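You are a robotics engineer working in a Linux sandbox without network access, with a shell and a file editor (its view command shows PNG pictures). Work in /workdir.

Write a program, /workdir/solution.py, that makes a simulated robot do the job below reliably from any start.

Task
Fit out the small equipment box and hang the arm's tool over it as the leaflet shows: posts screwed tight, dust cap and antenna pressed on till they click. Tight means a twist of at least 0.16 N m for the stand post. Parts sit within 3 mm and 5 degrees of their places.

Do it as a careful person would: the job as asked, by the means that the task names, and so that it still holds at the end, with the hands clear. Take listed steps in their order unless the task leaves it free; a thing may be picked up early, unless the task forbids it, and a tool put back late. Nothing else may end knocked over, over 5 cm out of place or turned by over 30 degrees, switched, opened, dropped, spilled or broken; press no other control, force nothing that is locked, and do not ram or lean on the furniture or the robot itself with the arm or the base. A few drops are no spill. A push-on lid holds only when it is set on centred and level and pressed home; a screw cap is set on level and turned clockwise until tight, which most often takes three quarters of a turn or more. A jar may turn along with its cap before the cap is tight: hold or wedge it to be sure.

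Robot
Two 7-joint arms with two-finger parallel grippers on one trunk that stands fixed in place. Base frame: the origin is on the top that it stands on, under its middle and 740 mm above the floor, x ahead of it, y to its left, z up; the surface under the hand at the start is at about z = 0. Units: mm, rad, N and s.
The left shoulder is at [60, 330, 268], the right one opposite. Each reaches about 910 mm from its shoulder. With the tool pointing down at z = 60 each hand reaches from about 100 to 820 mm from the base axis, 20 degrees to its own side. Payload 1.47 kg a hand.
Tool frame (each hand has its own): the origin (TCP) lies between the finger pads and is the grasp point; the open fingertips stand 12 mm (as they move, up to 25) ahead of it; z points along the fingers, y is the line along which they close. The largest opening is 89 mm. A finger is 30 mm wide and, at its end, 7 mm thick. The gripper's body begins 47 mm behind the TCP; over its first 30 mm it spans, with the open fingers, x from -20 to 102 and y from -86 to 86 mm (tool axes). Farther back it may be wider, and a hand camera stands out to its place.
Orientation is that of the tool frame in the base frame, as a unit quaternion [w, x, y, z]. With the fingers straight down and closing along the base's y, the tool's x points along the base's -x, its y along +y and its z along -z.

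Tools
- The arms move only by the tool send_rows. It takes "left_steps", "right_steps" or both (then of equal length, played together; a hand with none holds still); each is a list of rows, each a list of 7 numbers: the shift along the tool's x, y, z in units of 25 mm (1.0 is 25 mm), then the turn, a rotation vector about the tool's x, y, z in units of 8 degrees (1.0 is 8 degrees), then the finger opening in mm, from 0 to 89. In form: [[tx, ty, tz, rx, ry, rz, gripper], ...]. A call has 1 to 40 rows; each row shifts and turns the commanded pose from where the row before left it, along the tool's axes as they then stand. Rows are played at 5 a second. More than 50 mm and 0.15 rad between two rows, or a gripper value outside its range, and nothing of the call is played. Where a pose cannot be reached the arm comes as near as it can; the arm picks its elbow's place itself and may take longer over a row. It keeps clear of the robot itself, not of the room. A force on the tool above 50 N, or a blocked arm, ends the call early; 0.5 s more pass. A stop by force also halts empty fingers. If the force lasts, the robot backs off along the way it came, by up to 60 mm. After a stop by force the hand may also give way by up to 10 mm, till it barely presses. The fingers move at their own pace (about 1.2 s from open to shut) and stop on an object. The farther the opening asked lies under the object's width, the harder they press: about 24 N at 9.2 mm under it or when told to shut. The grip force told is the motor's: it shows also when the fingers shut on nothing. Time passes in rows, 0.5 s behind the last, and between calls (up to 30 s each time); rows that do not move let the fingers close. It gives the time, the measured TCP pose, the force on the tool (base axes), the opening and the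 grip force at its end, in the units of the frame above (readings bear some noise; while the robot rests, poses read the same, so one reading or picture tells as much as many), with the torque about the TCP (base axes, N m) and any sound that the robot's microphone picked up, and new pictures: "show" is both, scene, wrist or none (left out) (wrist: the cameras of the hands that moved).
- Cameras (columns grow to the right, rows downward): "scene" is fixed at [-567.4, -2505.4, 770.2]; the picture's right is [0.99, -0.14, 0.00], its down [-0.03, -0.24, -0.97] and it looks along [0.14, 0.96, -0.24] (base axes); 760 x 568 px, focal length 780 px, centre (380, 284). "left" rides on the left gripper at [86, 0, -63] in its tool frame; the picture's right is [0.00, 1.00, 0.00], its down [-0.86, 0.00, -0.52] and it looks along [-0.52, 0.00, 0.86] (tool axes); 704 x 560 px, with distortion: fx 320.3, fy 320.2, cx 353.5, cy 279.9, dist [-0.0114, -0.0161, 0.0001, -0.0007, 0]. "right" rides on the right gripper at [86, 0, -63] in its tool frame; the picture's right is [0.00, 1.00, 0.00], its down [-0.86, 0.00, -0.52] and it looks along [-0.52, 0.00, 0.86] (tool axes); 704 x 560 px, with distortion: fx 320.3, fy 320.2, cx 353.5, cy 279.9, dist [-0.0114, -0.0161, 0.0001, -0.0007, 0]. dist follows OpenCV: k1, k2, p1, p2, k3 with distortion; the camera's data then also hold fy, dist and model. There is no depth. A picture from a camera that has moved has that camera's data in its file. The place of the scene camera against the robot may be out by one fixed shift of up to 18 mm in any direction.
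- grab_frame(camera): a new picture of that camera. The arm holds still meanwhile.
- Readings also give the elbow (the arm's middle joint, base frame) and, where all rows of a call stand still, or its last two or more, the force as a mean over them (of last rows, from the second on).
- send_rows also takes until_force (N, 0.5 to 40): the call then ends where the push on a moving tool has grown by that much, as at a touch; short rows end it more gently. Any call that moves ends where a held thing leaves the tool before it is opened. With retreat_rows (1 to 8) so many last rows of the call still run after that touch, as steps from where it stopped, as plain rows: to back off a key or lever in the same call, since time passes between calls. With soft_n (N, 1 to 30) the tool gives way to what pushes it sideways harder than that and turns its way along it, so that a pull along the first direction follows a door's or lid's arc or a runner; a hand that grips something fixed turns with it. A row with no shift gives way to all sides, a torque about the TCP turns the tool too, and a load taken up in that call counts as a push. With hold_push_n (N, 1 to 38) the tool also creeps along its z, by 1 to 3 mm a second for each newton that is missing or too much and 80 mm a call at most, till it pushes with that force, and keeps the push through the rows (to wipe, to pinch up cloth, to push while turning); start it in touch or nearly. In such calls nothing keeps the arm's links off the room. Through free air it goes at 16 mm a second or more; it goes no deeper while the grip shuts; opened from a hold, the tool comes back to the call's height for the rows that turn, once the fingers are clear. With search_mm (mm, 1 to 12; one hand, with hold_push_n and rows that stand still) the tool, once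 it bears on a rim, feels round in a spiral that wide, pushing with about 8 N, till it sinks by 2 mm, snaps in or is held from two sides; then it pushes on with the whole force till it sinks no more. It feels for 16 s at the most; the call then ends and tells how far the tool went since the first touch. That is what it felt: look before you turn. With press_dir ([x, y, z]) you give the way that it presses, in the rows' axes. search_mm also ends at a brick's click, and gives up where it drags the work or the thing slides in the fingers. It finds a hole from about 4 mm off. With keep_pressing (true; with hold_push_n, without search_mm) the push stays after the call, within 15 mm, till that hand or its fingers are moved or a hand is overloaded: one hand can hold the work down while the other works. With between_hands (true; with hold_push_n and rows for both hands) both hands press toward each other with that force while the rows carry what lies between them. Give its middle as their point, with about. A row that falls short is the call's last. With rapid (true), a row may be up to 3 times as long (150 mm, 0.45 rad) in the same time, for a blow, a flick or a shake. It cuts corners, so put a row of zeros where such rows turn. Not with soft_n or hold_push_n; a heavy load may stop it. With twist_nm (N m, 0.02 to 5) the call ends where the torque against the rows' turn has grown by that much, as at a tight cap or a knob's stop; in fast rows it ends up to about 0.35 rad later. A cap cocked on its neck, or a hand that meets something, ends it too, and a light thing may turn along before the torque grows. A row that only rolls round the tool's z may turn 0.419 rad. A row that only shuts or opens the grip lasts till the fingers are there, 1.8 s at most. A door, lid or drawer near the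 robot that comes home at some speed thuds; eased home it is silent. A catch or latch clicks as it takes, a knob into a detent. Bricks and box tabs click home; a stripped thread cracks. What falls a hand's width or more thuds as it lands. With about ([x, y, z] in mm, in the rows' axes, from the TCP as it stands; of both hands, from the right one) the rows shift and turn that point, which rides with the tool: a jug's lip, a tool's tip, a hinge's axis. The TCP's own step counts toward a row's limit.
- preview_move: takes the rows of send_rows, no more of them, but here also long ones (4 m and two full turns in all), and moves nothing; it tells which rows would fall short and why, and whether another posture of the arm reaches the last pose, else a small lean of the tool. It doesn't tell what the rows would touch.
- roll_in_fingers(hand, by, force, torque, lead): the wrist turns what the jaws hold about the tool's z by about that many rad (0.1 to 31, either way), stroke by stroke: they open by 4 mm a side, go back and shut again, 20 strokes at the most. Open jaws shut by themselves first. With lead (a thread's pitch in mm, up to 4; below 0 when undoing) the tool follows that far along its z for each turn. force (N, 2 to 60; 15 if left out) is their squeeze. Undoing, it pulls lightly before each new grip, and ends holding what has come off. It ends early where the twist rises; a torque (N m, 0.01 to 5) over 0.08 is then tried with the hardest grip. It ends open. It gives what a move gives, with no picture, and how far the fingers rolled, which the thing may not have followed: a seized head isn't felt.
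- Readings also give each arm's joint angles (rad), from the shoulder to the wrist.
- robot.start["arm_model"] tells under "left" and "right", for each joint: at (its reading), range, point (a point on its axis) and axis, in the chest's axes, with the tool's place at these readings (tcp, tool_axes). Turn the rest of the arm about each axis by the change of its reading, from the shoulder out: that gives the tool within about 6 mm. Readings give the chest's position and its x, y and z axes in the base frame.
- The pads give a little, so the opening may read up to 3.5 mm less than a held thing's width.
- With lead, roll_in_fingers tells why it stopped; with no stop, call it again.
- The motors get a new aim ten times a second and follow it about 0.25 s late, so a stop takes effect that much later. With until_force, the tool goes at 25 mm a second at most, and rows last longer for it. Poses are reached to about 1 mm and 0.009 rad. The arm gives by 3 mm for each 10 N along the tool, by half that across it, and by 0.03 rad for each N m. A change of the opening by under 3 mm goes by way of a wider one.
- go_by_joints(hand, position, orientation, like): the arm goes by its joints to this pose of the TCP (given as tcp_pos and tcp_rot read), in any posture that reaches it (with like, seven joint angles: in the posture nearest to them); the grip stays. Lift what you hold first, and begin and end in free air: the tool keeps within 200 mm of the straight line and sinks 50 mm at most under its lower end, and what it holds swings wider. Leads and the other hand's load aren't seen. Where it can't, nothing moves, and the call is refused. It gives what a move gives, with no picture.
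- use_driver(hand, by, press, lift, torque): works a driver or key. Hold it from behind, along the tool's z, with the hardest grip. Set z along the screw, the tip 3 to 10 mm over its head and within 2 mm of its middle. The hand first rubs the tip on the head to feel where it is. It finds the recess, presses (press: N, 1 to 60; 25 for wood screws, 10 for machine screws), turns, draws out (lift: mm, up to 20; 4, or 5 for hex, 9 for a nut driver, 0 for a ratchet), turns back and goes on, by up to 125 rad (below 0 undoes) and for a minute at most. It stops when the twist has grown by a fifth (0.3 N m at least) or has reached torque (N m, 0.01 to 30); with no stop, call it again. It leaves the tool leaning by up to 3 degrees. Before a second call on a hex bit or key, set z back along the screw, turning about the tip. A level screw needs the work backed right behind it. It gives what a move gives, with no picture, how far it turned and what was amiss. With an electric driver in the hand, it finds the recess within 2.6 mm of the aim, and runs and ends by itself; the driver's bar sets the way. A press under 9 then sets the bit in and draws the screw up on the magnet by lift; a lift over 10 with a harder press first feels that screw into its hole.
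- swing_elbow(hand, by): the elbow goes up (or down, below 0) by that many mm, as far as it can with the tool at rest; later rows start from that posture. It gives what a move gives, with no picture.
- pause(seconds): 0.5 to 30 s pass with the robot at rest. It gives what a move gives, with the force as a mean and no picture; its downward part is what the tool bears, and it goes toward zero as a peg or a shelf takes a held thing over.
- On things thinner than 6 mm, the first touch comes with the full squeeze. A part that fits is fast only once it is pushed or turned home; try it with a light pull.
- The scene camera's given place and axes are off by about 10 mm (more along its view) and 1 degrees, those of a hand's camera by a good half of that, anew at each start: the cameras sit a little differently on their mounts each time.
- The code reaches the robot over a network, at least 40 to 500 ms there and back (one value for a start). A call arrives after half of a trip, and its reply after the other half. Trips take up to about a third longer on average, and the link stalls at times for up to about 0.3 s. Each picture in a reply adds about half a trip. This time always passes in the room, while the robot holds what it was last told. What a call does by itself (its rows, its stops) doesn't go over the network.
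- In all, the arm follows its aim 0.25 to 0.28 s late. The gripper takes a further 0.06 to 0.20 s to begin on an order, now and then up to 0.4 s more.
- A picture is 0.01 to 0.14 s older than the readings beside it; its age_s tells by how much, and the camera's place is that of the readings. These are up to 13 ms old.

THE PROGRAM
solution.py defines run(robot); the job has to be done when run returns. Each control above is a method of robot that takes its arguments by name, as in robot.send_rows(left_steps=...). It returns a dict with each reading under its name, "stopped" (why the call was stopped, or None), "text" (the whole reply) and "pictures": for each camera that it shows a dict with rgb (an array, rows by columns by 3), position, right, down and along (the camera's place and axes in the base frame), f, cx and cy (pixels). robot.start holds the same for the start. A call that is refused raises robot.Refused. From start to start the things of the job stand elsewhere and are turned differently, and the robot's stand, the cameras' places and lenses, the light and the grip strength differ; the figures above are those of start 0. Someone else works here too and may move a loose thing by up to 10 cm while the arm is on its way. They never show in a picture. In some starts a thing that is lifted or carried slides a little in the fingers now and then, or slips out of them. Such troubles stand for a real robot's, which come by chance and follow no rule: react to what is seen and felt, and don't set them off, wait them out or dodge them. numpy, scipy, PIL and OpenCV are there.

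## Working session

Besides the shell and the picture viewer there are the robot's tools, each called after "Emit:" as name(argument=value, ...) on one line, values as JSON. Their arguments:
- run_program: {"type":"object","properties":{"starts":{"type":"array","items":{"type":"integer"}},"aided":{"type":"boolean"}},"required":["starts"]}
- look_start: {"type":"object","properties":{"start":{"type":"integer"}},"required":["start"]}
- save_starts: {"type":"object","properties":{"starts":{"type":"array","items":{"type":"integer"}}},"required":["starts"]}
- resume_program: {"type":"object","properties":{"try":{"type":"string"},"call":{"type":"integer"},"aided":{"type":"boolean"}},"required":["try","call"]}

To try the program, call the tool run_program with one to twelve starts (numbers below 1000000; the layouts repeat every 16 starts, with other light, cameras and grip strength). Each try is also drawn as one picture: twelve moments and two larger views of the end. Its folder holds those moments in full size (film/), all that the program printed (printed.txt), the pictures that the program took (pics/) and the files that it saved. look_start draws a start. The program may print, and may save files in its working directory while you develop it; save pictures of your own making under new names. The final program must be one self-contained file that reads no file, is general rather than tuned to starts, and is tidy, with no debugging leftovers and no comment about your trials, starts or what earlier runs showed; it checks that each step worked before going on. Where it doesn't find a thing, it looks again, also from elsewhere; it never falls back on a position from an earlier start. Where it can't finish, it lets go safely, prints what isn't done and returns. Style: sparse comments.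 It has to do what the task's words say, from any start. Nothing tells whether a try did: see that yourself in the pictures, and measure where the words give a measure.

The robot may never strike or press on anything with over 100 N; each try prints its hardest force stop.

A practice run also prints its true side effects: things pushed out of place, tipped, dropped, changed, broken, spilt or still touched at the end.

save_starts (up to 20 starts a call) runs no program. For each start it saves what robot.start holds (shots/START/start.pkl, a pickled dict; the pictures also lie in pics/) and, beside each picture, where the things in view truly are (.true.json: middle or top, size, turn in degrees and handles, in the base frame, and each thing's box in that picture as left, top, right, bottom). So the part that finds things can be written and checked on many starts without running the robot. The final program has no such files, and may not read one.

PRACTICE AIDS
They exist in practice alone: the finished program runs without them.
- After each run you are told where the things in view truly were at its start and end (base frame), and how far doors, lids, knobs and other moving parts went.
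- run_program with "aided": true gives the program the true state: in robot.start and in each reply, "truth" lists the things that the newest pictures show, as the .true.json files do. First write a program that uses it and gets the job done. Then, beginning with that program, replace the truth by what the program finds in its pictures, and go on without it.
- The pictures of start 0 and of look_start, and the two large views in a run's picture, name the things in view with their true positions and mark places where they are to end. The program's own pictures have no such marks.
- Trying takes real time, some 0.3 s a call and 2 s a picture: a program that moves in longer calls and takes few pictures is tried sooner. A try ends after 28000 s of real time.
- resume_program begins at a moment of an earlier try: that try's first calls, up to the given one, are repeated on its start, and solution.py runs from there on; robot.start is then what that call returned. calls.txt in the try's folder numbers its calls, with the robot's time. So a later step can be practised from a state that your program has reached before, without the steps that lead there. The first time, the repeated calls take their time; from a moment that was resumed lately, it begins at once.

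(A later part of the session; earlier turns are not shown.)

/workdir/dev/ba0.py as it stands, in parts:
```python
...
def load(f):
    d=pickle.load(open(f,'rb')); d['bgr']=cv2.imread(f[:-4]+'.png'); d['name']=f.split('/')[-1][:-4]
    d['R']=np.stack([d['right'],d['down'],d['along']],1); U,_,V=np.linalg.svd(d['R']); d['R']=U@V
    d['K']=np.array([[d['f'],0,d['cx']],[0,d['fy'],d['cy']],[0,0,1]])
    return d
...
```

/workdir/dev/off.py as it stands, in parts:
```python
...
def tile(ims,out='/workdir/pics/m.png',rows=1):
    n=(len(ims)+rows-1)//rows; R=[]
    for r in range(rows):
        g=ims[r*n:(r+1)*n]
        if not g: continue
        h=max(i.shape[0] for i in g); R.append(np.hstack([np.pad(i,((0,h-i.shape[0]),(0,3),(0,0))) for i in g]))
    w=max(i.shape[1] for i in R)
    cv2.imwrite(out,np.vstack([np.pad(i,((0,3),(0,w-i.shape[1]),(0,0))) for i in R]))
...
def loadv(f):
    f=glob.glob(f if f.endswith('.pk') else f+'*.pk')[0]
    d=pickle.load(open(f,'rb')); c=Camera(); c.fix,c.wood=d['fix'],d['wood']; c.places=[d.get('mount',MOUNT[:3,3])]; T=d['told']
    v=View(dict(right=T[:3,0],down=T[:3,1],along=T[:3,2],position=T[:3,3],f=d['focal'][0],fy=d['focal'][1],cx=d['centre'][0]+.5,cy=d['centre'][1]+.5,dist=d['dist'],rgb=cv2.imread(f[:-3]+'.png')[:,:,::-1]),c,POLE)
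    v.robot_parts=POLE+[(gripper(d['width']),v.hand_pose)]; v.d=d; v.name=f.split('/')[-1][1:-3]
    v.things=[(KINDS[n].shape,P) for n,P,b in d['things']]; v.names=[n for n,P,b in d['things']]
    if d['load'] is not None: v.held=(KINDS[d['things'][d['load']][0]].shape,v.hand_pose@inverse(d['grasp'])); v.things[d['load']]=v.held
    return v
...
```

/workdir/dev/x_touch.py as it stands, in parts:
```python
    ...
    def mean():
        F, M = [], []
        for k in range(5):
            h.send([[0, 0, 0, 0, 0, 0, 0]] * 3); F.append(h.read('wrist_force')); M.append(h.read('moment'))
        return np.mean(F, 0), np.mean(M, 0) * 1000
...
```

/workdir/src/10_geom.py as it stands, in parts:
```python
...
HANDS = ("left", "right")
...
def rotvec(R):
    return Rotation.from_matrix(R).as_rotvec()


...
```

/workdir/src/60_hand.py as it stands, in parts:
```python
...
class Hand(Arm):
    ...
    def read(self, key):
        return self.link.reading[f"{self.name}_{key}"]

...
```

```bash
cd /workdir; cat src/80_job.py; cat dev/x_drop.py dev/off.py dev/tfind.py dev/st.py dev/ed.py
```

```text
# ---------------------------------------------------------------- the job

class Job:

    def __init__(self, robot):
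        self.link = Link(robot)
        self.hands = [Hand(self.link, name) for name in HANDS]
        self.bench = Bench(self.hands)
        self.scout, self.checked = Scout(self.bench), set()

    # ------------------------------------------------------------ taking up and setting down

    def doubt(self, thing):
        """Looks for a thing that seems to have been moved; the plan at hand ends there."""
        if thing not in self.checked:
            self.checked.add(thing)
            self.look_for(thing)
            raise Changed(f"the {thing.name} may have been moved")

    def check_round(self, view, spot):
        """Makes sure that the things about a spot are still where they were."""
        for thing in self.bench.things:
            near = not thing.lost and np.linalg.norm(thing.middle - spot) < 200 + thing.kind.shape.radius
            if near and self.scout.belied(thing, [view]):
                self.doubt(thing)

    def look_for(self, thing):
        for hand in self.hands:
            if hand.pose[2, 3] < 250:
                hand.line(up(hand.aim, 60), until_force=6)
        self.scout.search_round(thing)
        self.scout.comb()

    def approach(self, thing, stance):
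        """Brings the open fingers round a thing, looking on the way; gives the pose aimed at."""
        hand, grasp = stance.hand, stance.grasp
        hand.grip(grasp.opening)
        self.bench.travel(hand, stance.behind)
        try:
            for backs in ((32,), (14, 0)):
                view = hand.look()
                known = thing.base and self.scout.confirm(thing.base, view)
                if self.scout.refit(thing, view) < (BELIED + 0.05 if known else LIKELY):
                    raise Trouble(f"the {thing.name} is not where it was")
                if backs[-1]:
                    self.check_round(view, thing.middle)
                target = thing.pose @ stance.spin @ grasp.pose
                if max(gap(target, stance.pose)) > 4:
                    raise Changed(f"the {thing.name} lies differently")
                if not hand.feel(*(target @ shift(z=-d) for d in backs), step=15, force=6):
                    hand.failed.append(stance.pose)
                    raise Trouble(f"the fingers did not get to the {thing.name}")
        except Trouble:
            if gap(hand.pose, stance.pose)[0] < Stance.BACK - 10:
                hand.line(stance.pose @ shift(z=-Stance.BACK), step=15)
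            raise
        return target

    def take(self, thing, stance):
        hand, grasp = stance.hand, stance.grasp
        target = self.approach(thing, stance)
        hand.grip(0)
        if abs(hand.width - grasp.width) > (3 if grasp.exact else 0.7 * grasp.width):
            hand.failed.append(stance.pose)
            hand.grip(grasp.opening)
            self.back_off(hand)
            raise Trouble(f"the fingers did not close well on the {thing.name}")
        offset = (inverse(target) @ hand.pose)[:3, 3] * (1, 0, 1)
        if thing.name == "post" and thing.base is self.bench.the("box") and grasp.exact:
            self.unscrew(hand)
        hand.load, source = thing, (thing.pose, thing.base)
        hand.grasp = Grasp(grasp.pose @ shift(*offset), hand.width, grasp.cost, grasp.exact)
        if not hand.line(up(hand.aim, LIFT), step=15, until_force=15):
            hand.feel(target, step=5, force=3)
            self.release(hand, *source)
            raise Trouble(f"the {thing.name} did not come up")
        if lean(source[0]) > 20 and thing.name != "pin":
            self.scout.refit_load(hand, hand.look())

    @staticmethod
    def unscrew(hand):
        for _ in range(2):
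            if "come off" in hand.roll(-14):
                break
        hand.grip(0)

    def back_off(self, hand):
        hand.line(hand.aim @ shift(z=-15), hand.aim @ shift(z=-Stance.BACK), step=15)

    def release(self, hand, pose, base):
        thing, hand.load = hand.load, None
        hand.grip(max(hand.grasp.width + 9, hand.width))
        thing.put(pose, base)
        self.back_off(hand)

    def lay(self, hand, pose, stance):
        """Sets the held thing down on the table."""
        thing = hand.load
        self.bench.travel(hand, stance.above)
        view = hand.look()
        self.check_round(view, pose[:3, 3])
        if thing.name != "pin":
            self.scout.refit_load(hand, view)
        target = pose @ stance.spin @ hand.grasp.pose
        hand.feel(up(target, 20), up(target, -3), step=6, force=3)
        self.release(hand, pose, None)
        if self.scout.refit(thing, hand.look(), 10) < SURE:
            self.look_for(thing)

    def put_down(self, hand):
        """Sets the held thing down wherever that can be done."""
        for poses, drop in self.bench.landings(hand.load):
            for pose in poses:
                stance = self.bench.stance(hand, hand.load, hand.grasp, up(pose, drop), LIFT, 25)
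                try:
                    if stance:
                        return self.lay(hand, pose, stance)
                except (Blocked, Changed):
                    if not hand.load:
                        return None
        raise Hopeless(f"there is no place to set the {hand.load.name} down")

    # ------------------------------------------------------------ fitting

    def aim_at(self, hand, seat, stance):
        """Looks at the seat and at the held thing; gives the pose in which the hand would seat it."""
        view = hand.look()
        self.scout.refit_load(hand, view)
        for name in dict.fromkeys(("box", seat.base)):
            if not self.scout.confirm(self.bench.the(name), view):
                self.doubt(self.bench.the(name))
        target = self.bench.goal(seat) @ stance.spin @ hand.grasp.pose
        if max(gap(target, stance.pose)) > 8:
            raise Changed(f"the {seat.name} or its seat has shifted")
        return target

    def insert(self, hand, seat, stance):
        """Lowers the held thing onto its seat, feeling for the way in where it has to."""
        self.bench.travel(hand, stance.above)
        target = self.aim_at(hand, seat, stance)
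        hand.feel(up(target, seat.entry + 14))
        target = self.aim_at(hand, seat, stance)
        self.link.snapped = False
        heights = [seat.entry + 8, seat.entry + 3, *range(seat.entry - 15, 20, -20), -3]
        hand.feel(*(up(target, height) for height in heights), step=4)

        def short(by):
            return not self.link.snapped and hand.pose[2, 3] - target[2, 3] > by + THREAD * (seat.name == "post")

        if short(1.5):
            hand.press(9)
        if short(3):
            hand.press(10, search_mm=4)
        if short(3):
            hand.line(up(hand.aim, target[2, 3] + seat.rise - hand.aim[2, 3]), step=10, until_force=15)
            raise Changed(f"the {seat.name} did not go in")

    def fasten(self, hand, seat):
        """Screws or presses the held thing home, where it needs that; tells whether it is fast."""
        for by in (18, 6, 8) if seat.name == "post" else ():
            hand.roll(by, torque=TIGHT)
            if hand.twist(TIGHT):
                return True
        for force in (10, 16, 22) if seat.name in ("antenna", "cap") else ():
            if not self.link.snapped:
                hand.press(force)
        return seat.name != "post"

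    def deliver(self, hand, seat, stance):
        thing = hand.load
        for _ in range(3):
            try:
                self.insert(hand, seat, stance)
                break
            except (Blocked, Changed) as trouble:
                hand.failed += [stance.pose] * isinstance(trouble, Blocked)
                stance = self.bench.stance(hand, thing, hand.grasp, self.bench.goal(seat), seat.rise, 25)
                if not stance:
                    raise Trouble(f"the {thing.name} cannot be brought to its seat") from trouble
        else:
            raise Trouble(f"the {thing.name} does not go in")
        fast = self.fasten(hand, seat)
        pose = self.bench.goal(seat) @ stance.spin
        self.release(hand, pose, self.bench.the(seat.base))
        if not fast or seat.name in ("antenna", "cap") and not self.link.snapped:
            raise Trouble(f"the {thing.name} is not fast")
        if not self.scout.seated(thing, pose, [hand.look()]):
            views = self.scout.look_from(self.scout.viewpoints(thing.middle, 3, self.scout.others(thing), 200))
            self.scout.confirm(self.bench.the("box"), views[0])
            if not self.scout.seated(thing, self.bench.goal(seat) @ stance.spin, views):
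                raise Trouble(f"the {thing.name} is not in its place")
        thing.seat = seat

    def next_move(self, seat):
        """The thing to fetch for a seat, its next carry, and the seat if that goes straight there."""
        things = self.bench.loose(seat.name)
        things = [thing for thing in things if thing.rides(self.bench.the("box"))] or things
        best, limit = None, 30
        for thing in things:
            plan = self.bench.direct(thing, thing.pose, seat, limit)
            if plan:
                best, limit = (thing, plan, seat), plan.cost
        for thing in things if limit > EASY else ():
            plan = self.bench.relay(thing, seat, limit if best else 50, self.bench)
            if plan:
                return thing, plan, None
        return best or (things[0], self.bench.righting(things[0], seat), None)

    def carry(self, thing, plan, seat=None):
        """Carries a thing to its seat or to another place; after trouble the hands are empty and all is found."""
        hand = plan.take.hand
        try:
            self.take(thing, plan.take)
            if seat:
                self.deliver(hand, seat, plan.leave)
            else:
                self.lay(hand, plan.goal, plan.leave)
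        except Trouble as trouble:
            if isinstance(trouble, Blocked) and not hand.load:
                hand.failed.append(plan.take.pose)
            elif hand.load or not isinstance(trouble, Changed):
                self.recover(hand, thing)

    def recover(self, hand, thing):
        try:
            if hand.load:
                return self.put_down(hand)
        except Trouble:
            pass
        return self.look_for(thing)

    def fit(self, seat):
        self.checked.clear()
        for _ in range(8):
            thing, plan, to_seat = self.next_move(seat)
            if not plan:
                break
            self.carry(thing, plan, to_seat)
            if thing.seat:
                return
        raise Hopeless(f"the {seat.name} could not be fitted")

    def free_pins(self):
        """Moves aside those pins that the finished stand would leave hard to get at."""
        later, seat = copy.copy(self.bench), SEATS[-1]
        later.things = [thing for thing in self.bench.things if thing.name == "pin" or thing.name not in HOLDS]
        for other in SEATS[:-2]:
            later.things.append(Thing(KINDS[other.name]))
            later.things[-1].put(later.goal(other))
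        for pin in self.bench.loose("pin"):
            for _ in range(4):
                direct = later.direct(pin, pin.pose, seat, 30)
                if direct and direct.cost < EASY:
                    break
                late = later.relay(pin, seat, direct.cost if direct else 50, later) or direct
                early = self.bench.relay(pin, seat, late.cost if late else 50, later)
                if not early:
                    break
                self.carry(pin, early)

    def inspect(self):
        """Looks the whole stand over; what is not in its place counts as not fitted."""
        box = self.bench.the("box")
        views = self.scout.look_from(self.scout.viewpoints(apply(box.pose, (0, 0, 130)), 4, []))
        for view in views:
            self.scout.confirm(box, view)
        for thing in self.bench.riders(box):
            score, shown = match(thing.kind.shape, thing.pose, views, self.bench.solids(thing))
            if thing.seat and score < BELIED and shown > 0.35:
                seat, pose, base = thing.seat, thing.pose, thing.base
                thing.seat = None
                self.scout.search_round(thing)
                if thing.lost or np.linalg.norm(thing.middle - apply(pose, thing.kind.shape.middle)) < 4:
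                    thing.put(pose, base)
                    thing.seat = seat

    def work(self):
        self.scout.take_stock()
        self.free_pins()
        for _ in range(2):
            for seat in self.bench.open_seats():
                self.fit(seat)
            self.inspect()
            if not self.bench.open_seats():
                break

    def finish(self):
        """Lets go of anything still held, low over the table if it has no better place, and clears the hands away."""
        for hand in self.hands:
            try:
                if hand.load:
                    hand.feel(up(hand.aim, -hand.aim[2, 3]), force=4)
                    self.release(hand, hand.load_pose, None)
            except Trouble:
                hand.grip(89)
        for hand in self.hands:
            try:
                self.bench.park(hand)
            except Trouble:
                hand.line(up(hand.aim, 100), until_force=6)


def run(robot):
    job = Job(robot)
    try:
        job.work()
    except (Trouble, Hopeless, robot.Refused) as reason:
        print(f"Stopped: {reason}.")
    job.finish()
    undone = [seat.name for seat in job.bench.open_seats()]
    print(f"Not fitted: {', '.join(undone)}." if undone else "The box is fitted out and the tool hangs over it.")

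# ======== drop injection (development only)
DROP_P = 0.55
class Inj: rs = None; armed = None; seen = set(); seat = None
@patch(Job, 'take')
def _(old, self, thing, stance):
    if Inj.rs is None: Inj.rs = np.random.default_rng(int(abs(self.link.robot.start['left_tcp_pos'][0]) * 1000 + self.hands[0].camera.fix[0, 3] * 1e3) % 2 ** 31)
    Inj.armed = None
    old(self, thing, stance)
    if id(thing) not in Inj.seen:
        Inj.seen.add(id(thing))
        if Inj.rs.random() < DROP_P: Inj.armed = stance.hand
@patch(Bench, 'follow')
def _(old, self, hand, q):
    if Inj.armed is not hand or not hand.load: return old(self, hand, q)
    Inj.armed, rs = None, Inj.rs
    way = self.route(hand, q)
    if not way: return old(self, hand, q)
    pts = [(k, a + s * (b - a)) for k, (a, b) in enumerate(zip(way, way[1:])) for s in np.linspace(0, 1, 2 + int(np.abs(b - a).max() / .1))[:-1]]
    P = hand.forward(np.array([p for _, p in pts]))[0]; box = self.the('box'); L = apply(inverse(box.pose), P[:, :3, 3])
    ok = [i for i in range(len(pts) - 1) if abs(L[i, 0]) > 175 or abs(L[i, 1]) > 115] if rs.random() < .9 else list(range(len(pts) - 1))
    ok = [i for i in ok if P[i, 2, 3] < 340] or [0]
    i = ok[rs.integers(len(ok))]; k, via = pts[i]; sub_way = way[:k + 1] + [via]
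    for a, b in zip(sub_way, sub_way[1:]):
        if np.abs(a - b).max() > .02: hand.swing(a, b)
    d = unit(P[i + 1, :3, 3] - P[i, :3, 3]) * rs.uniform(5, 12); r = np.r_[rs.normal(0, .35, 2), 0]; w = min(hand.width + 12, 89)
    rows = [[*(hand.pose[:3, :3].T @ d / 25).tolist(), *r.tolist(), w]] * 3
    log('+', f'INJECT {hand.load.name} at {sv(hand.pose[:3,3])}')
    hand.send(rows); hand.aim = hand.pose; hand.grip(0); hand.check_load()
    log('!', 'INJECT failed'); return old(self, hand, q)
@patch(Scout, 'comb')
def _(old, self):
    try: old(self)
    except Hopeless:
        for t in [t for t in self.bench.things if t.lost]:
            tr = [x for x in JOB[0].link.robot.truth or [] if x['name'].endswith(t.name)]
            log('! GIVEUP', t.name, [(x['centre'], x['tilt']) for x in tr]); self.bench.things.remove(t)
        raise
@patch(Job, 'fit')
def _(old, self, seat):
    if seat.name == 'bridge' and any(s.name == 'post' for s in self.bench.open_seats()): raise Hopeless('no posts')
    try:
        if not self.bench.loose(seat.name): return
        old(self, seat)
    except Hopeless as e:
        log('! SKIP', seat.name, e)
        if any(h.load for h in self.hands) or seat.name in ('bridge', 'tool'): raise
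        for t in self.bench.loose(seat.name)[:1]: t.name = 'junk ' + t.name
@patch(Job, 'inspect')
def _(old, self):
    old(self)
    if self.bench.open_seats(): raise Hopeless('skipped some')
import pickle,glob,sys,time,os,json
TABLE_W=1
for _f in sorted(glob.glob('/workdir/src/[1-5]*.py')): exec(compile(open(_f).read(),_f,'exec'))
np.set_printoptions(suppress=True,precision=2,linewidth=200)
def at(x,y,yaw=0,z=0): return shift(x,y,z)@turn(Z,yaw)
def loadviews(run,cal=True):
    cams={'L':Camera(),'R':Camera()}; cams['L'].places=cams['R'].places=[MOUNT[:3,3]]; V={}; truth=[]
    for f in sorted(glob.glob(run+'/[LR]??.pkl')):
        d=pickle.load(open(f,'rb')); n=f.split('/')[-1][:-4]; d['rgb']=cv2.imread(f[:-4]+'.png')[:,:,::-1]
        h='left' if n[0]=='L' else 'right'
        v=View(d,cams[n[0]],[]); v.name=n; v.read=d['read']; v.hand=h
        v.robot_parts=[(gripper(round(min(89,d['read'][h+'_grip_width']))),v.told@inverse(MOUNT))]+POLE
        V[n]=v
        for t in d.get('truth') or []:
            if not any(t['name']==o['name'] and np.linalg.norm(np.subtract(t['centre'],o['centre']))<3 for o in truth): truth.append(t)
    if cal and os.path.exists(run+'/fix.npy'):
        cams['L'].fix,cams['R'].fix=np.load(run+'/fix.npy')
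    return V,truth
SH={'box':BOX,'block':PEG_BLOCK,'cradle':CRADLE,'leaflet':LEAFLET,'post':POST,'round':ROUND_NEST,'oblong':OBLONG_NEST,'antenna':ANTENNA,'cap':CAP,'bridge':BRIDGE,'tool':TOOL,'pin':PIN}
def truepose(t):
    n=t['name'].split(); n=n[-2] if n[-1]=='nest' else n[-1]; x,y,z=t['centre']; T=at(x,y,t['yaw'],max(0,t['foot_top_z'][0]))
    if n=='pin': T=at(x,y,t['yaw'],8)@turn(X,90)
    if n=='leaflet': T=T@shift(y=-96.5)@turn(X,-29)
    if n=='tool' and t['tilt']>10: T=at(x,y,t['yaw'],z)@turn(Y,t['tilt'])@shift(z=-65)
    return n,T
def over(items,v,size=400,blockers=(),pad=10):
    A=[Sight(sh,T,v,blockers,np.eye(6)[:1],2000).uv for sh,T in items]; a=np.vstack(A)
    if not len(a): return np.zeros((size,size,3),np.uint8)
    c=(a.min(0)+a.max(0))/2; half=(a.max(0)-a.min(0)).max()/2+pad; s=size/2/half
    M=np.array([[s,0,size/2-c[0]*s],[0,s,size/2-c[1]*s]]); im=cv2.warpAffine(v.rgb[:,:,::-1].copy(),M,(size,size),flags=cv2.INTER_CUBIC)
    for p in a*s+M[:,2]: cv2.circle(im,(int(p[0]*8),int(p[1]*8)),6,(0,255,0),-1,cv2.LINE_AA,3)
    cv2.putText(im,getattr(v,'name',''),(2,12),0,0.45,(255,0,255),1)
    return im
def tile(ims,out='/workdir/pics/m.png',rows=1):
    n=(len(ims)+rows-1)//rows; R=[]
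    for r in range(rows):
        g=ims[r*n:(r+1)*n]
        if not g: continue
        h=max(i.shape[0] for i in g); R.append(np.hstack([np.pad(i,((0,h-i.shape[0]),(0,3),(0,0))) for i in g]))
    w=max(i.shape[1] for i in R)
    cv2.imwrite(out,np.vstack([np.pad(i,((0,3),(0,w-i.shape[1]),(0,0))) for i in R]))
RUNS=sorted(glob.glob('/workdir/runs/01[01]_start*'))
KN={'block':'peg block','round':'round nest','oblong':'oblong nest'}
def loadv(f):
    f=glob.glob(f if f.endswith('.pk') else f+'*.pk')[0]
    d=pickle.load(open(f,'rb')); c=Camera(); c.fix,c.wood=d['fix'],d['wood']; c.places=[d.get('mount',MOUNT[:3,3])]; T=d['told']
    v=View(dict(right=T[:3,0],down=T[:3,1],along=T[:3,2],position=T[:3,3],f=d['focal'][0],fy=d['focal'][1],cx=d['centre'][0]+.5,cy=d['centre'][1]+.5,dist=d['dist'],rgb=cv2.imread(f[:-3]+'.png')[:,:,::-1]),c,POLE)
    v.robot_parts=POLE+[(gripper(d['width']),v.hand_pose)]; v.d=d; v.name=f.split('/')[-1][1:-3]
    v.things=[(KINDS[n].shape,P) for n,P,b in d['things']]; v.names=[n for n,P,b in d['things']]
    if d['load'] is not None: v.held=(KINDS[d['things'][d['load']][0]].shape,v.hand_pose@inverse(d['grasp'])); v.things[d['load']]=v.held
    return v
def full(v,items=None,s=1.0):
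    im=cv2.resize(v.rgb[:,:,::-1].copy(),None,fx=s,fy=s,interpolation=cv2.INTER_CUBIC)
    for it in (v.things if items is None else items):
        for p in (Sight(*it,v,[o for o in v.things if o[0] is not it[0]],np.eye(6)[:1],2000).uv+.5)*s-.5: cv2.circle(im,(int(p[0]*8),int(p[1]*8)),5,(0,255,0),-1,cv2.LINE_AA,3)
    cv2.putText(im,v.name,(2,14),0,0.5,(255,0,255),1); return im
__name__='m'
exec(open('/workdir/dev/tplan.py').read())
def survey_views(run):
    if glob.glob(run+'/L00.pkl'):
        V,truth=loadviews(run); V=[v for n,v in V.items() if n[1]=='0']
        for c in {id(v.camera):v.camera for v in V}.values(): balance(c,[v for v in V if v.camera is c])
    else:
        F=sorted(glob.glob(run+'/v*.pk')); V=[]; truth=[]; S=pickle.load(open(run+'/stateS.pk','rb')) if os.path.exists(run+'/stateS.pk') else None
        for f in F[:14]:
            d=pickle.load(open(f,'rb')); v=loadv(f); v.camera.fix,v.camera.wood=S['cams'][f[-4]=='r']; V.append(v)
    truth=lay.things(int(run.split('start')[1])%16)
    return V,truth
for a in sys.argv[1:]:
    run=RUNS[int(a)] if a.isdigit() else glob.glob(f'/workdir/runs/{a}')[0]
    V,truth=survey_views(run); things=[truepose(t) for t in truth]
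    r=FakeRobot(); r.start=pickle.load(open(run+'/start.pk','rb')); J=Job(r); J.bench.things=[Thing(KINDS[n]) for n in STOCK]
    t0=time.time(); votes=Votes(V); out=[]; C=J.scout.candidates
    def cand(th,v):
        th.sc=[]
        for c in C(th,v): th.sc.append(c[0]); yield c
    J.scout.candidates=cand
    for th in J.bench.things:
        J.scout.locate(th,votes); k=th.kind
        if th.lost: out.append(f'!!{th.name} LOST {max(th.sc):.2f}'); continue
        T=th.pose; G=[P for n,P in things if KN.get(n,n)==th.name] or [T]; P=min(G,key=lambda P:np.linalg.norm(apply(P,k.shape.middle)-th.middle))
        e=np.linalg.norm(apply(P,k.shape.middle)-th.middle)
        an=min(gap(P@turn(Z,y),T)[1] for y in range(0,360,k.symmetry)) if k.symmetry else math.degrees(math.acos(min(1,P[:3,2]@T[:3,2])))
        out.append(f"{th.name[:3]} {100*max(th.sc):.0f}"+(f"!!{e:.0f}/{an:.0f}" if (e>2.5 or an>4) and th.name!='leaflet' else ''))
    print(a,' '.join(out),round(time.time()-t0),flush=True)
__name__='m'
exec(open('/workdir/dev/tplan.py').read())
def state(run,j):
    run=glob.glob(f'/workdir/runs/{run}')[0]; S=pickle.load(open(f'{run}/state{j}.pk','rb'))
    r=FakeRobot(); r.start=pickle.load(open(run+'/start.pk','rb')); J=Job(r)
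    for h in J.hands: h.__class__=FakeHand; h.joints=h.parked
    T=J.bench.things=[Thing(KINDS[n]) for n,p,b in S['things']]
    for t,(n,p,b) in zip(T,S['things']): t.put(p)
    for t,(n,p,b) in zip(T,S['things']):
        if b is not None: t.put(p,T[b])
    for i,j in S['done']: T[i].seat=SEATS[j]
    row,P=S['table']; J.bench.table=Shape((row,'')),P
    return J
import os; os.chdir('/workdir')
def sub(f,a,b):
    f='src/'+[x for x in os.listdir('src') if x.startswith(str(f))][0] if isinstance(f,int) else f
    s=open(f).read(); assert s.count(a)==1,(f,a,s.count(a)); open(f,'w').write(s.replace(a,b))
def between(f,a,b,new):
    f='src/'+[x for x in os.listdir('src') if x.startswith(str(f))][0] if isinstance(f,int) else f
    s=open(f).read(); assert s.count(a)==1,(f,a,s.count(a)); i=s.index(a); j=s.index(b,i) if b else len(s); open(f,'w').write(s[:i]+new+s[j:])
```

```bash
cd /workdir; export OMP_NUM_THREADS=1 OPENBLAS_NUM_THREADS=1; cat > /tmp/a.py <<'E'
exec(open('/workdir/dev/off.py').read())
run='/workdir/runs/030_start65'
S=pickle.load(open(run+'/stateE.pk','rb'))
for c in S['cams']: print(c[0][:3,3], np.degrees(rotvec(c[0][:3,:3])), c[1], np.median(c[2],0))
V=[]
for f in sorted(glob.glob(run+'/v*.pk'))[:14]:
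    v=loadv(f); v.camera.fix,v.camera.wood=S['cams'][f[-4]=='r'][:2]; V.append(v)
pal=np.array([(0,0,0),(120,170,210),(255,255,255),(150,150,150),(60,60,60),(0,0,255),(0,140,255),(130,130,250),(0,255,255),(255,0,0)],np.uint8)
ims=[]
for v in [V[1],V[2],V[9]]: ims.append(cv2.resize(v.rgb[:,:,::-1],None,fx=.6,fy=.6))
for v in [V[1],V[2],V[9]]: ims.append(cv2.resize(pal[v.paints],None,fx=.6,fy=.6))
tile(ims,rows=2)
for r in sorted(glob.glob('/workdir/runs/0[23]*/stateS.pk')):
    S=pickle.load(open(r,'rb')); print(r.split('/')[-2], S['cams'][0][1], S['cams'][1][1])
E
python /tmp/a.py
```

```text
[ 3.35 -6.53 -1.65] [-0.11 -0.16 -0.03] [ 0.19 -0.22  5.31] [ 86.04   0.19 -63.32]
[2.74 1.77 6.49] [ 0.73  0.41 -0.03] [0.   0.   5.57] [ 86.38   0.14 -64.09]
023_start0 [ 0.21 -0.24  5.12] [ 0.18 -0.23  5.12]
023_start10 [ 0.23 -0.25  5.17] [ 0.24 -0.3   5.09]
023_start11 [ 0.18 -0.22  5.09] [ 0.28 -0.3   5.11]
023_start12 [ 0.2  -0.25  5.11] [ 0.25 -0.27  5.13]
023_start13 [ 0.19 -0.21  5.29] [ 0.17 -0.2   5.21]
023_start14 [ 0.23 -0.23  5.01] [ 0.23 -0.23  4.97]
023_start15 [ 0.21 -0.23  5.23] [ 0.22 -0.22  5.05]
023_start4 [ 0.21 -0.25  5.18] [ 0.19 -0.25  5.1 ]
023_start6 [ 0.23 -0.26  5.15] [ 0.2  -0.25  5.18]
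023_start7 [ 0.23 -0.25  5.22] [ 0.22 -0.26  5.08]
027_start32 [ 0.2  -0.23  5.29] [ 0.27 -0.26  5.08]
027_start33 [ 0.2  -0.27  5.18] [ 0.2  -0.24  5.06]
027_start38 [ 0.16 -0.19  5.06] [ 0.26 -0.26  5.03]
027_start39 [ 0.2  -0.24  5.2 ] [ 0.22 -0.24  5.  ]
027_start41 [ 0.17 -0.2   5.05] [ 0.2  -0.25  4.93]
027_start44 [ 0.22 -0.24  5.17] [ 0.2  -0.23  5.06]
028_start34 [ 0.25 -0.3   5.09] [ 0.24 -0.28  5.01]
028_start35 [ 0.14 -0.17  5.23] [ 0.19 -0.21  5.09]
028_start36 [ 0.22 -0.24  5.27] [ 0.19 -0.23  5.16]
028_start37 [ 0.2  -0.21  5.07] [ 0.19 -0.24  4.99]
028_start40 [ 0.2  -0.24  5.25] [ 0.21 -0.24  5.05]
028_start42 [ 0.22 -0.28  5.25] [ 0.23 -0.31  4.85]
028_start43 [ 0.19 -0.23  5.2 ] [ 0.2  -0.24  5.07]
028_start45 [ 0.2  -0.23  5.04] [ 0.22 -0.24  5.14]
028_start46 [ 0.18 -0.23  5.1 ] [ 0.19 -0.21  5.14]
028_start47 [ 0.21 -0.28  5.19] [ 0.21 -0.27  5.1 ]
028_start48 [ 0.16 -0.21  5.21] [ 0.16 -0.2   5.1 ]
028_start54 [ 0.29 -0.33  5.12] [ 0.21 -0.28  4.98]
030_start64 [ 0.15 -0.19  5.08] [ 0.18 -0.2   5.14]
030_start66 [ 0.2  -0.24  5.04] [ 0.25 -0.28  4.98]
030_start67 [ 0.21 -0.26  5.17] [ 0.21 -0.29  5.  ]
030_start68 [ 0.23 -0.26  5.07] [ 0.22 -0.28  5.01]
030_start69 [ 0.14 -0.18  5.22] [ 0.24 -0.25  5.21]
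030_start71 [ 0.18 -0.24  5.17] [ 0.2  -0.24  5.03]
030_start72 [ 0.17 -0.19  5.19] [ 0.18 -0.2   5.3 ]
030_start74 [ 0.18 -0.24  5.17] [ 0.2  -0.25  5.01]
030_start75 [ 0.16 -0.14  5.09] [ 0.19 -0.15  5.12]
030_start77 [ 0.23 -0.23  5.1 ] [ 0.23 -0.24  5.07]
030_start79 [ 0.16 -0.2   5.32] [ 0.17 -0.21  5.07]
```

View /workdir/pics/m.png

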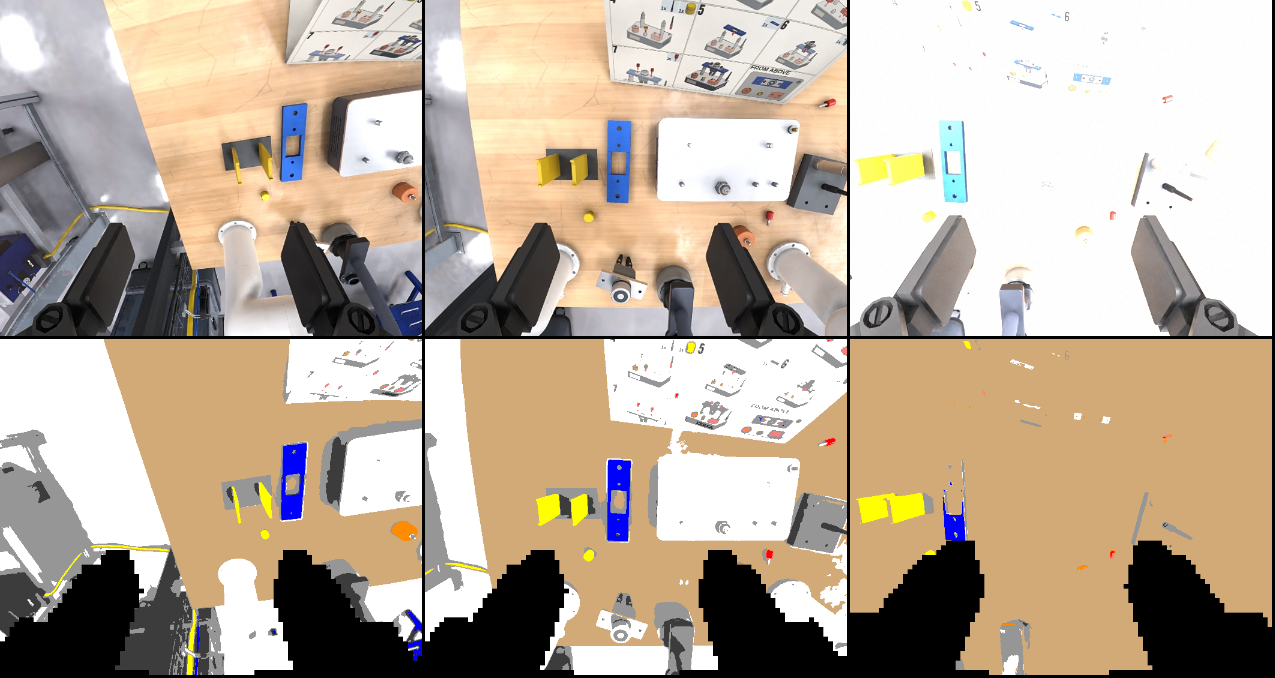

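```bash
cd /workdir; export OMP_NUM_THREADS=1 OPENBLAS_NUM_THREADS=1; cat > /tmp/a.py <<'E'
import cv2,glob,numpy as np
for run in sorted(glob.glob('/workdir/runs/0[23]*')):
    out=[]
    for h in 'lr':
        F=sorted(glob.glob(run+f'/v*{h}.png'))
        if not F: continue
        s=[(cv2.imread(f,cv2.IMREAD_REDUCED_COLOR_4).min(2)>245).mean() for f in F]
        out.append(f'{h} n{len(F)} med {np.median(s):.2f} max {max(s):.2f}')
        if 'start65' in run: print(h,np.round(s,2))
    if out: print(run.split('/')[-1],*out)
E
python /tmp/a.py; ls shots | head -50; ls shots/0 shots/0/pics 2>/dev/null; cat runs/030_start65/calls.txt | head -30
```

```text
023_start0 l n22 med 0.00 max 0.07 r n66 med 0.00 max 0.13
023_start10 l n41 med 0.01 max 0.07 r n39 med 0.00 max 0.11
023_start11 l n38 med 0.00 max 0.06 r n40 med 0.00 max 0.09
023_start12 l n23 med 0.00 max 0.05 r n39 med 0.01 max 0.04
023_start13 l n51 med 0.03 max 0.13 r n21 med 0.01 max 0.03
023_start14 l n41 med 0.00 max 0.05 r n39 med 0.00 max 0.01
023_start15 l n46 med 0.02 max 0.08 r n26 med 0.00 max 0.07
023_start4 l n36 med 0.01 max 0.05 r n32 med 0.01 max 0.10
023_start6 l n22 med 0.00 max 0.06 r n33 med 0.01 max 0.09
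023_start7 l n31 med 0.01 max 0.07 r n47 med 0.01 max 0.12
025_start0 r n4 med 0.03 max 0.04
026_start7 l n2 med 0.05 max 0.06
027_start32 l n22 med 0.03 max 0.08 r n46 med 0.00 max 0.11
027_start33 l n22 med 0.01 max 0.05 r n56 med 0.00 max 0.07
027_start38 l n50 med 0.00 max 0.05 r n32 med 0.00 max 0.02
027_start39 l n31 med 0.02 max 0.07 r n37 med 0.00 max 0.05
027_start41 l n17 med 0.00 max 0.06 r n55 med 0.00 max 0.01
027_start44 l n44 med 0.00 max 0.07 r n41 med 0.00 max 0.10
028_start34 l n43 med 0.00 max 0.05 r n30 med 0.00 max 0.06
028_start35 l n32 med 0.01 max 0.07 r n42 med 0.00 max 0.07
028_start36 l n36 med 0.02 max 0.08 r n32 med 0.01 max 0.12
028_start37 l n35 med 0.01 max 0.05 r n12 med 0.00 max 0.01
028_start40 l n36 med 0.01 max 0.08 r n36 med 0.00 max 0.07
028_start42 l n46 med 0.02 max 0.08 r n56 med 0.00 max 0.00
028_start43 l n32 med 0.01 max 0.06 r n42 med 0.00 max 0.11
028_start45 l n76 med 0.00 max 0.06 r n31 med 0.01 max 0.03
028_start46 l n51 med 0.00 max 0.10 r n35 med 0.01 max 0.08
028_start47 l n54 med 0.01 max 0.13 r n32 med 0.01 max 0.08
028_start48 l n18 med 0.01 max 0.06 r n52 med 0.00 max 0.11
028_start54 l n51 med 0.00 max 0.06 r n30 med 0.00 max 0.03
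030_start64 l n73 med 0.00 max 0.03 r n90 med 0.01 max 0.12
l [0.02 0.05 0.08 0.03 0.06 0.02 0.05 0.01 0.05 0.07 0.03 0.06 0.03 0.04
 0.02 0.03 0.09 0.01 0.07 0.02 0.03]
r [0.87 0.82 0.83 0.79 0.8  0.84 0.79 0.86 0.85 0.83 0.83 0.79 0.85 0.77
 0.87 0.82 0.84 0.7  0.8  0.84 0.79]
030_start65 l n21 med 0.03 max 0.09 r n21 med 0.83 max 0.87
030_start66 l n49 med 0.00 max 0.03 r n70 med 0.00 max 0.00
030_start67 l n26 med 0.02 max 0.08 r n55 med 0.01 max 0.06
030_start68 l n43 med 0.00 max 0.08 r n64 med 0.00 max 0.05
030_start69 l n39 med 0.01 max 0.06 r n25 med 0.01 max 0.14
030_start71 l n53 med 0.00 max 0.06 r n68 med 0.00 max 0.10
030_start72 l n58 med 0.01 max 0.05 r n80 med 0.02 max 0.11
030_start74 l n38 med 0.00 max 0.07 r n51 med 0.00 max 0.03
030_start75 l n29 med 0.00 max 0.01 r n51 med 0.03 max 0.14
030_start77 l n122 med 0.00 max 0.12 r n50 med 0.00 max 0.06
030_start79 l n41 med 0.04 max 0.12 r n36 med 0.00 max 0.07
0
1
10
11
12
13
14
15
2
3
37
4
5
6
7
8
9
shots/0:
pics
start.pkl

shots/0/pics:
000_left.json
000_left.png
000_left.true.json
000_right.json
000_right.png
000_right.true.json
000_scene.json
000_scene.png
000_scene.true.json
1 1.1 s send_rows
2 2.5 s send_rows
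3 5.4 s go_by_joints
4 7.8 s go_by_joints
5 8.1 s grab_frame
6 11.2 s go_by_joints
7 11.5 s grab_frame
8 14.0 s go_by_joints
9 14.3 s grab_frame
10 15.6 s go_by_joints
11 17.6 s go_by_joints
12 18.8 s go_by_joints
13 19.1 s grab_frame
14 20.5 s go_by_joints
15 24.0 s go_by_joints
16 25.2 s go_by_joints
17 25.4 s grab_frame
18 27.2 s go_by_joints
19 29.9 s go_by_joints
20 31.8 s go_by_joints
21 33.4 s go_by_joints
22 34.7 s go_by_joints
23 35.0 s grab_frame
24 36.5 s go_by_joints
25 40.7 s go_by_joints
26 41.8 s go_by_joints
27 42.1 s grab_frame
28 47.6 s go_by_joints
29 49.8 s go_by_joints
30 50.1 s grab_frame
```

Emit:
save_starts(starts=[65,100,101,102,103,104,105,106,107,108,109,110,111,112,113,114,115,116,117,118])

```text
shots/65: start.pkl, pics/000_scene.true.json, pics/000_right.true.json, pics/000_left.true.json
shots/100: start.pkl, pics/000_scene.true.json, pics/000_right.true.json, pics/000_left.true.json
shots/101: start.pkl, pics/000_scene.true.json, pics/000_right.true.json, pics/000_left.true.json
shots/102: start.pkl, pics/000_scene.true.json, pics/000_right.true.json, pics/000_left.true.json
shots/103: start.pkl, pics/000_scene.true.json, pics/000_right.true.json, pics/000_left.true.json
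shots/104: start.pkl, pics/000_scene.true.json, pics/000_right.true.json, pics/000_left.true.json
shots/105: start.pkl, pics/000_scene.true.json, pics/000_right.true.json, pics/000_left.true.json
shots/106: start.pkl, pics/000_scene.true.json, pics/000_right.true.json, pics/000_left.true.json
shots/107: start.pkl, pics/000_scene.true.json, pics/000_right.true.json, pics/000_left.true.json
shots/108: start.pkl, pics/000_scene.true.json, pics/000_right.true.json, pics/000_left.true.json
shots/109: start.pkl, pics/000_scene.true.json, pics/000_right.true.json, pics/000_left.true.json
shots/110: start.pkl, pics/000_scene.true.json, pics/000_right.true.json, pics/000_left.true.json
shots/111: start.pkl, pics/000_scene.true.json, pics/000_right.true.json, pics/000_left.true.json
shots/112: start.pkl, pics/000_scene.true.json, pics/000_right.true.json, pics/000_left.true.json
shots/113: start.pkl, pics/000_scene.true.json, pics/000_right.true.json, pics/000_left.true.json
shots/114: start.pkl, pics/000_scene.true.json, pics/000_right.true.json, pics/000_left.true.json
shots/115: start.pkl, pics/000_scene.true.json, pics/000_right.true.json, pics/000_left.true.json
shots/116: start.pkl, pics/000_scene.true.json, pics/000_right.true.json, pics/000_left.true.json
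shots/117: start.pkl, pics/000_scene.true.json, pics/000_right.true.json, pics/000_left.true.json
shots/118: start.pkl, pics/000_scene.true.json, pics/000_right.true.json, pics/000_left.true.json
```

```bash
cd /workdir; export OMP_NUM_THREADS=1 OPENBLAS_NUM_THREADS=1; cat > /tmp/a.py <<'E'
exec(open('/workdir/dev/off.py').read())
ims=[]
for s in sorted(map(int,os.listdir('shots'))):
    d=pickle.load(open(f'shots/{s}/start.pkl','rb'))
    o=[]
    for h in HANDS:
        im=d['pictures'][h]['rgb']; o.append(f"{h[0]} mean {im.mean():.0f} sat {(im.min(2)>245).mean():.2f} at {np.round(d[h+'_tcp_pos'])}")
        if s in (65,113,1): ims.append(cv2.resize(im[:,:,::-1],None,fx=.5,fy=.5))
    print(s,s%16,*o)
tile(ims,rows=3)
print({k:v for k,v in d['pictures']['left'].items() if k!='rgb'})
E
python /tmp/a.py
```

```text
0 0 l mean 137 sat 0.06 at [389.  43. 322.] r mean 150 sat 0.06 at [ 399. -235.  311.]
1 1 l mean 114 sat 0.00 at [390.  38. 338.] r mean 122 sat 0.00 at [ 377. -268.  303.]
2 2 l mean 130 sat 0.05 at [342. 191. 365.] r mean 131 sat 0.00 at [ 665. -330.  216.]
3 3 l mean 131 sat 0.00 at [385.  74. 367.] r mean 145 sat 0.06 at [ 384. -258.  350.]
4 4 l mean 146 sat 0.07 at [368. 281. 350.] r mean 149 sat 0.05 at [386. -69. 359.]
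5 5 l mean 146 sat 0.09 at [384. 258. 288.] r mean 124 sat 0.00 at [390. -32. 309.]
6 6 l mean 127 sat 0.00 at [346. 308. 331.] r mean 140 sat 0.01 at [462. -20. 342.]
7 7 l mean 147 sat 0.09 at [437. 152. 277.] r mean 140 sat 0.05 at [ 356. -163.  337.]
8 8 l mean 145 sat 0.08 at [447. 119. 274.] r mean 142 sat 0.04 at [ 341. -192.  353.]
9 9 l mean 130 sat 0.00 at [462.  -6. 360.] r mean 126 sat 0.00 at [ 406. -463.  356.]
10 10 l mean 130 sat 0.03 at [359. 156. 334.] r mean 133 sat 0.01 at [ 360. -155.  321.]
11 11 l mean 130 sat 0.00 at [355. 166. 325.] r mean 139 sat 0.00 at [ 442. -136.  281.]
12 12 l mean 124 sat 0.00 at [389. 251. 332.] r mean 151 sat 0.05 at [ 374. -118.  337.]
13 13 l mean 162 sat 0.01 at [342. 388. 345.] r mean 156 sat 0.01 at [492.  -1. 350.]
14 14 l mean 135 sat 0.03 at [392. 246. 323.] r mean 130 sat 0.00 at [387. -60. 353.]
15 15 l mean 138 sat 0.02 at [430. 435. 296.] r mean 132 sat 0.03 at [318. -41. 371.]
37 5 l mean 128 sat 0.00 at [382. 261. 328.] r mean 119 sat 0.00 at [387. -60. 316.]
65 1 l mean 149 sat 0.08 at [383.  80. 336.] r mean 236 sat 0.83 at [ 356. -297.  322.]
100 4 l mean 138 sat 0.07 at [399. 234. 284.] r mean 134 sat 0.00 at [ 445. -128.  275.]
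101 5 l mean 136 sat 0.04 at [454. 331. 280.] r mean 140 sat 0.01 at [384. -77. 327.]
102 6 l mean 145 sat 0.02 at [348. 305. 346.] r mean 157 sat 0.03 at [388. -52. 365.]
103 7 l mean 133 sat 0.04 at [408. 218. 307.] r mean 135 sat 0.03 at [ 364. -145.  357.]
104 8 l mean 137 sat 0.06 at [378. 101. 297.] r mean 134 sat 0.02 at [ 356. -164.  326.]
105 9 l mean 131 sat 0.00 at [387. -60. 332.] r mean 126 sat 0.00 at [ 352. -503.  378.]
106 10 l mean 108 sat 0.00 at [342. 191. 342.] r mean 127 sat 0.01 at [ 377. -107.  369.]
107 11 l mean 134 sat 0.03 at [337. 200. 353.] r mean 137 sat 0.05 at [ 366. -138.  363.]
108 12 l mean 126 sat 0.00 at [351. 174. 337.] r mean 138 sat 0.08 at [382. -86. 302.]
109 13 l mean 133 sat 0.00 at [429. 476. 292.] r mean 133 sat 0.01 at [463.   3. 372.]
110 14 l mean 137 sat 0.04 at [345. 186. 335.] r mean 136 sat 0.06 at [380. -92. 337.]
111 15 l mean 113 sat 0.00 at [412. 438. 351.] r mean 132 sat 0.00 at [460. -55. 362.]
112 0 l mean 148 sat 0.09 at [388.  55. 305.] r mean 151 sat 0.06 at [ 400. -234.  319.]
113 1 l mean 134 sat 0.06 at [387.  62. 282.] r mean 151 sat 0.05 at [ 438. -352.  276.]
114 2 l mean 119 sat 0.00 at [374. 273. 302.] r mean 136 sat 0.00 at [ 550. -330.  302.]
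115 3 l mean 139 sat 0.06 at [381.  89. 370.] r mean 131 sat 0.04 at [ 384. -258.  317.]
116 4 l mean 125 sat 0.02 at [397. 237. 333.] r mean 126 sat 0.00 at [ 478. -129.  281.]
117 5 l mean 129 sat 0.00 at [430. 402. 317.] r mean 139 sat 0.05 at [381. -91. 302.]
118 6 l mean 118 sat 0.00 at [360. 291. 337.] r mean 141 sat 0.04 at [390. -36. 276.]
{'position': array([274.1, 291.3, 400.7]), 'right': array([-0.,  1., -0.]), 'down': array([0.86, 0.  , 0.52]), 'along': array([ 0.52,  0.  , -0.86]), 'f': 320.3, 'cx': 353.5, 'cy': 279.9, 'fy': 320.2, 'dist': array([-0.01, -0.02,  0.  , -0.  ,  0.  ]), 'model': 'radial', 'age_s': 0.017}
```

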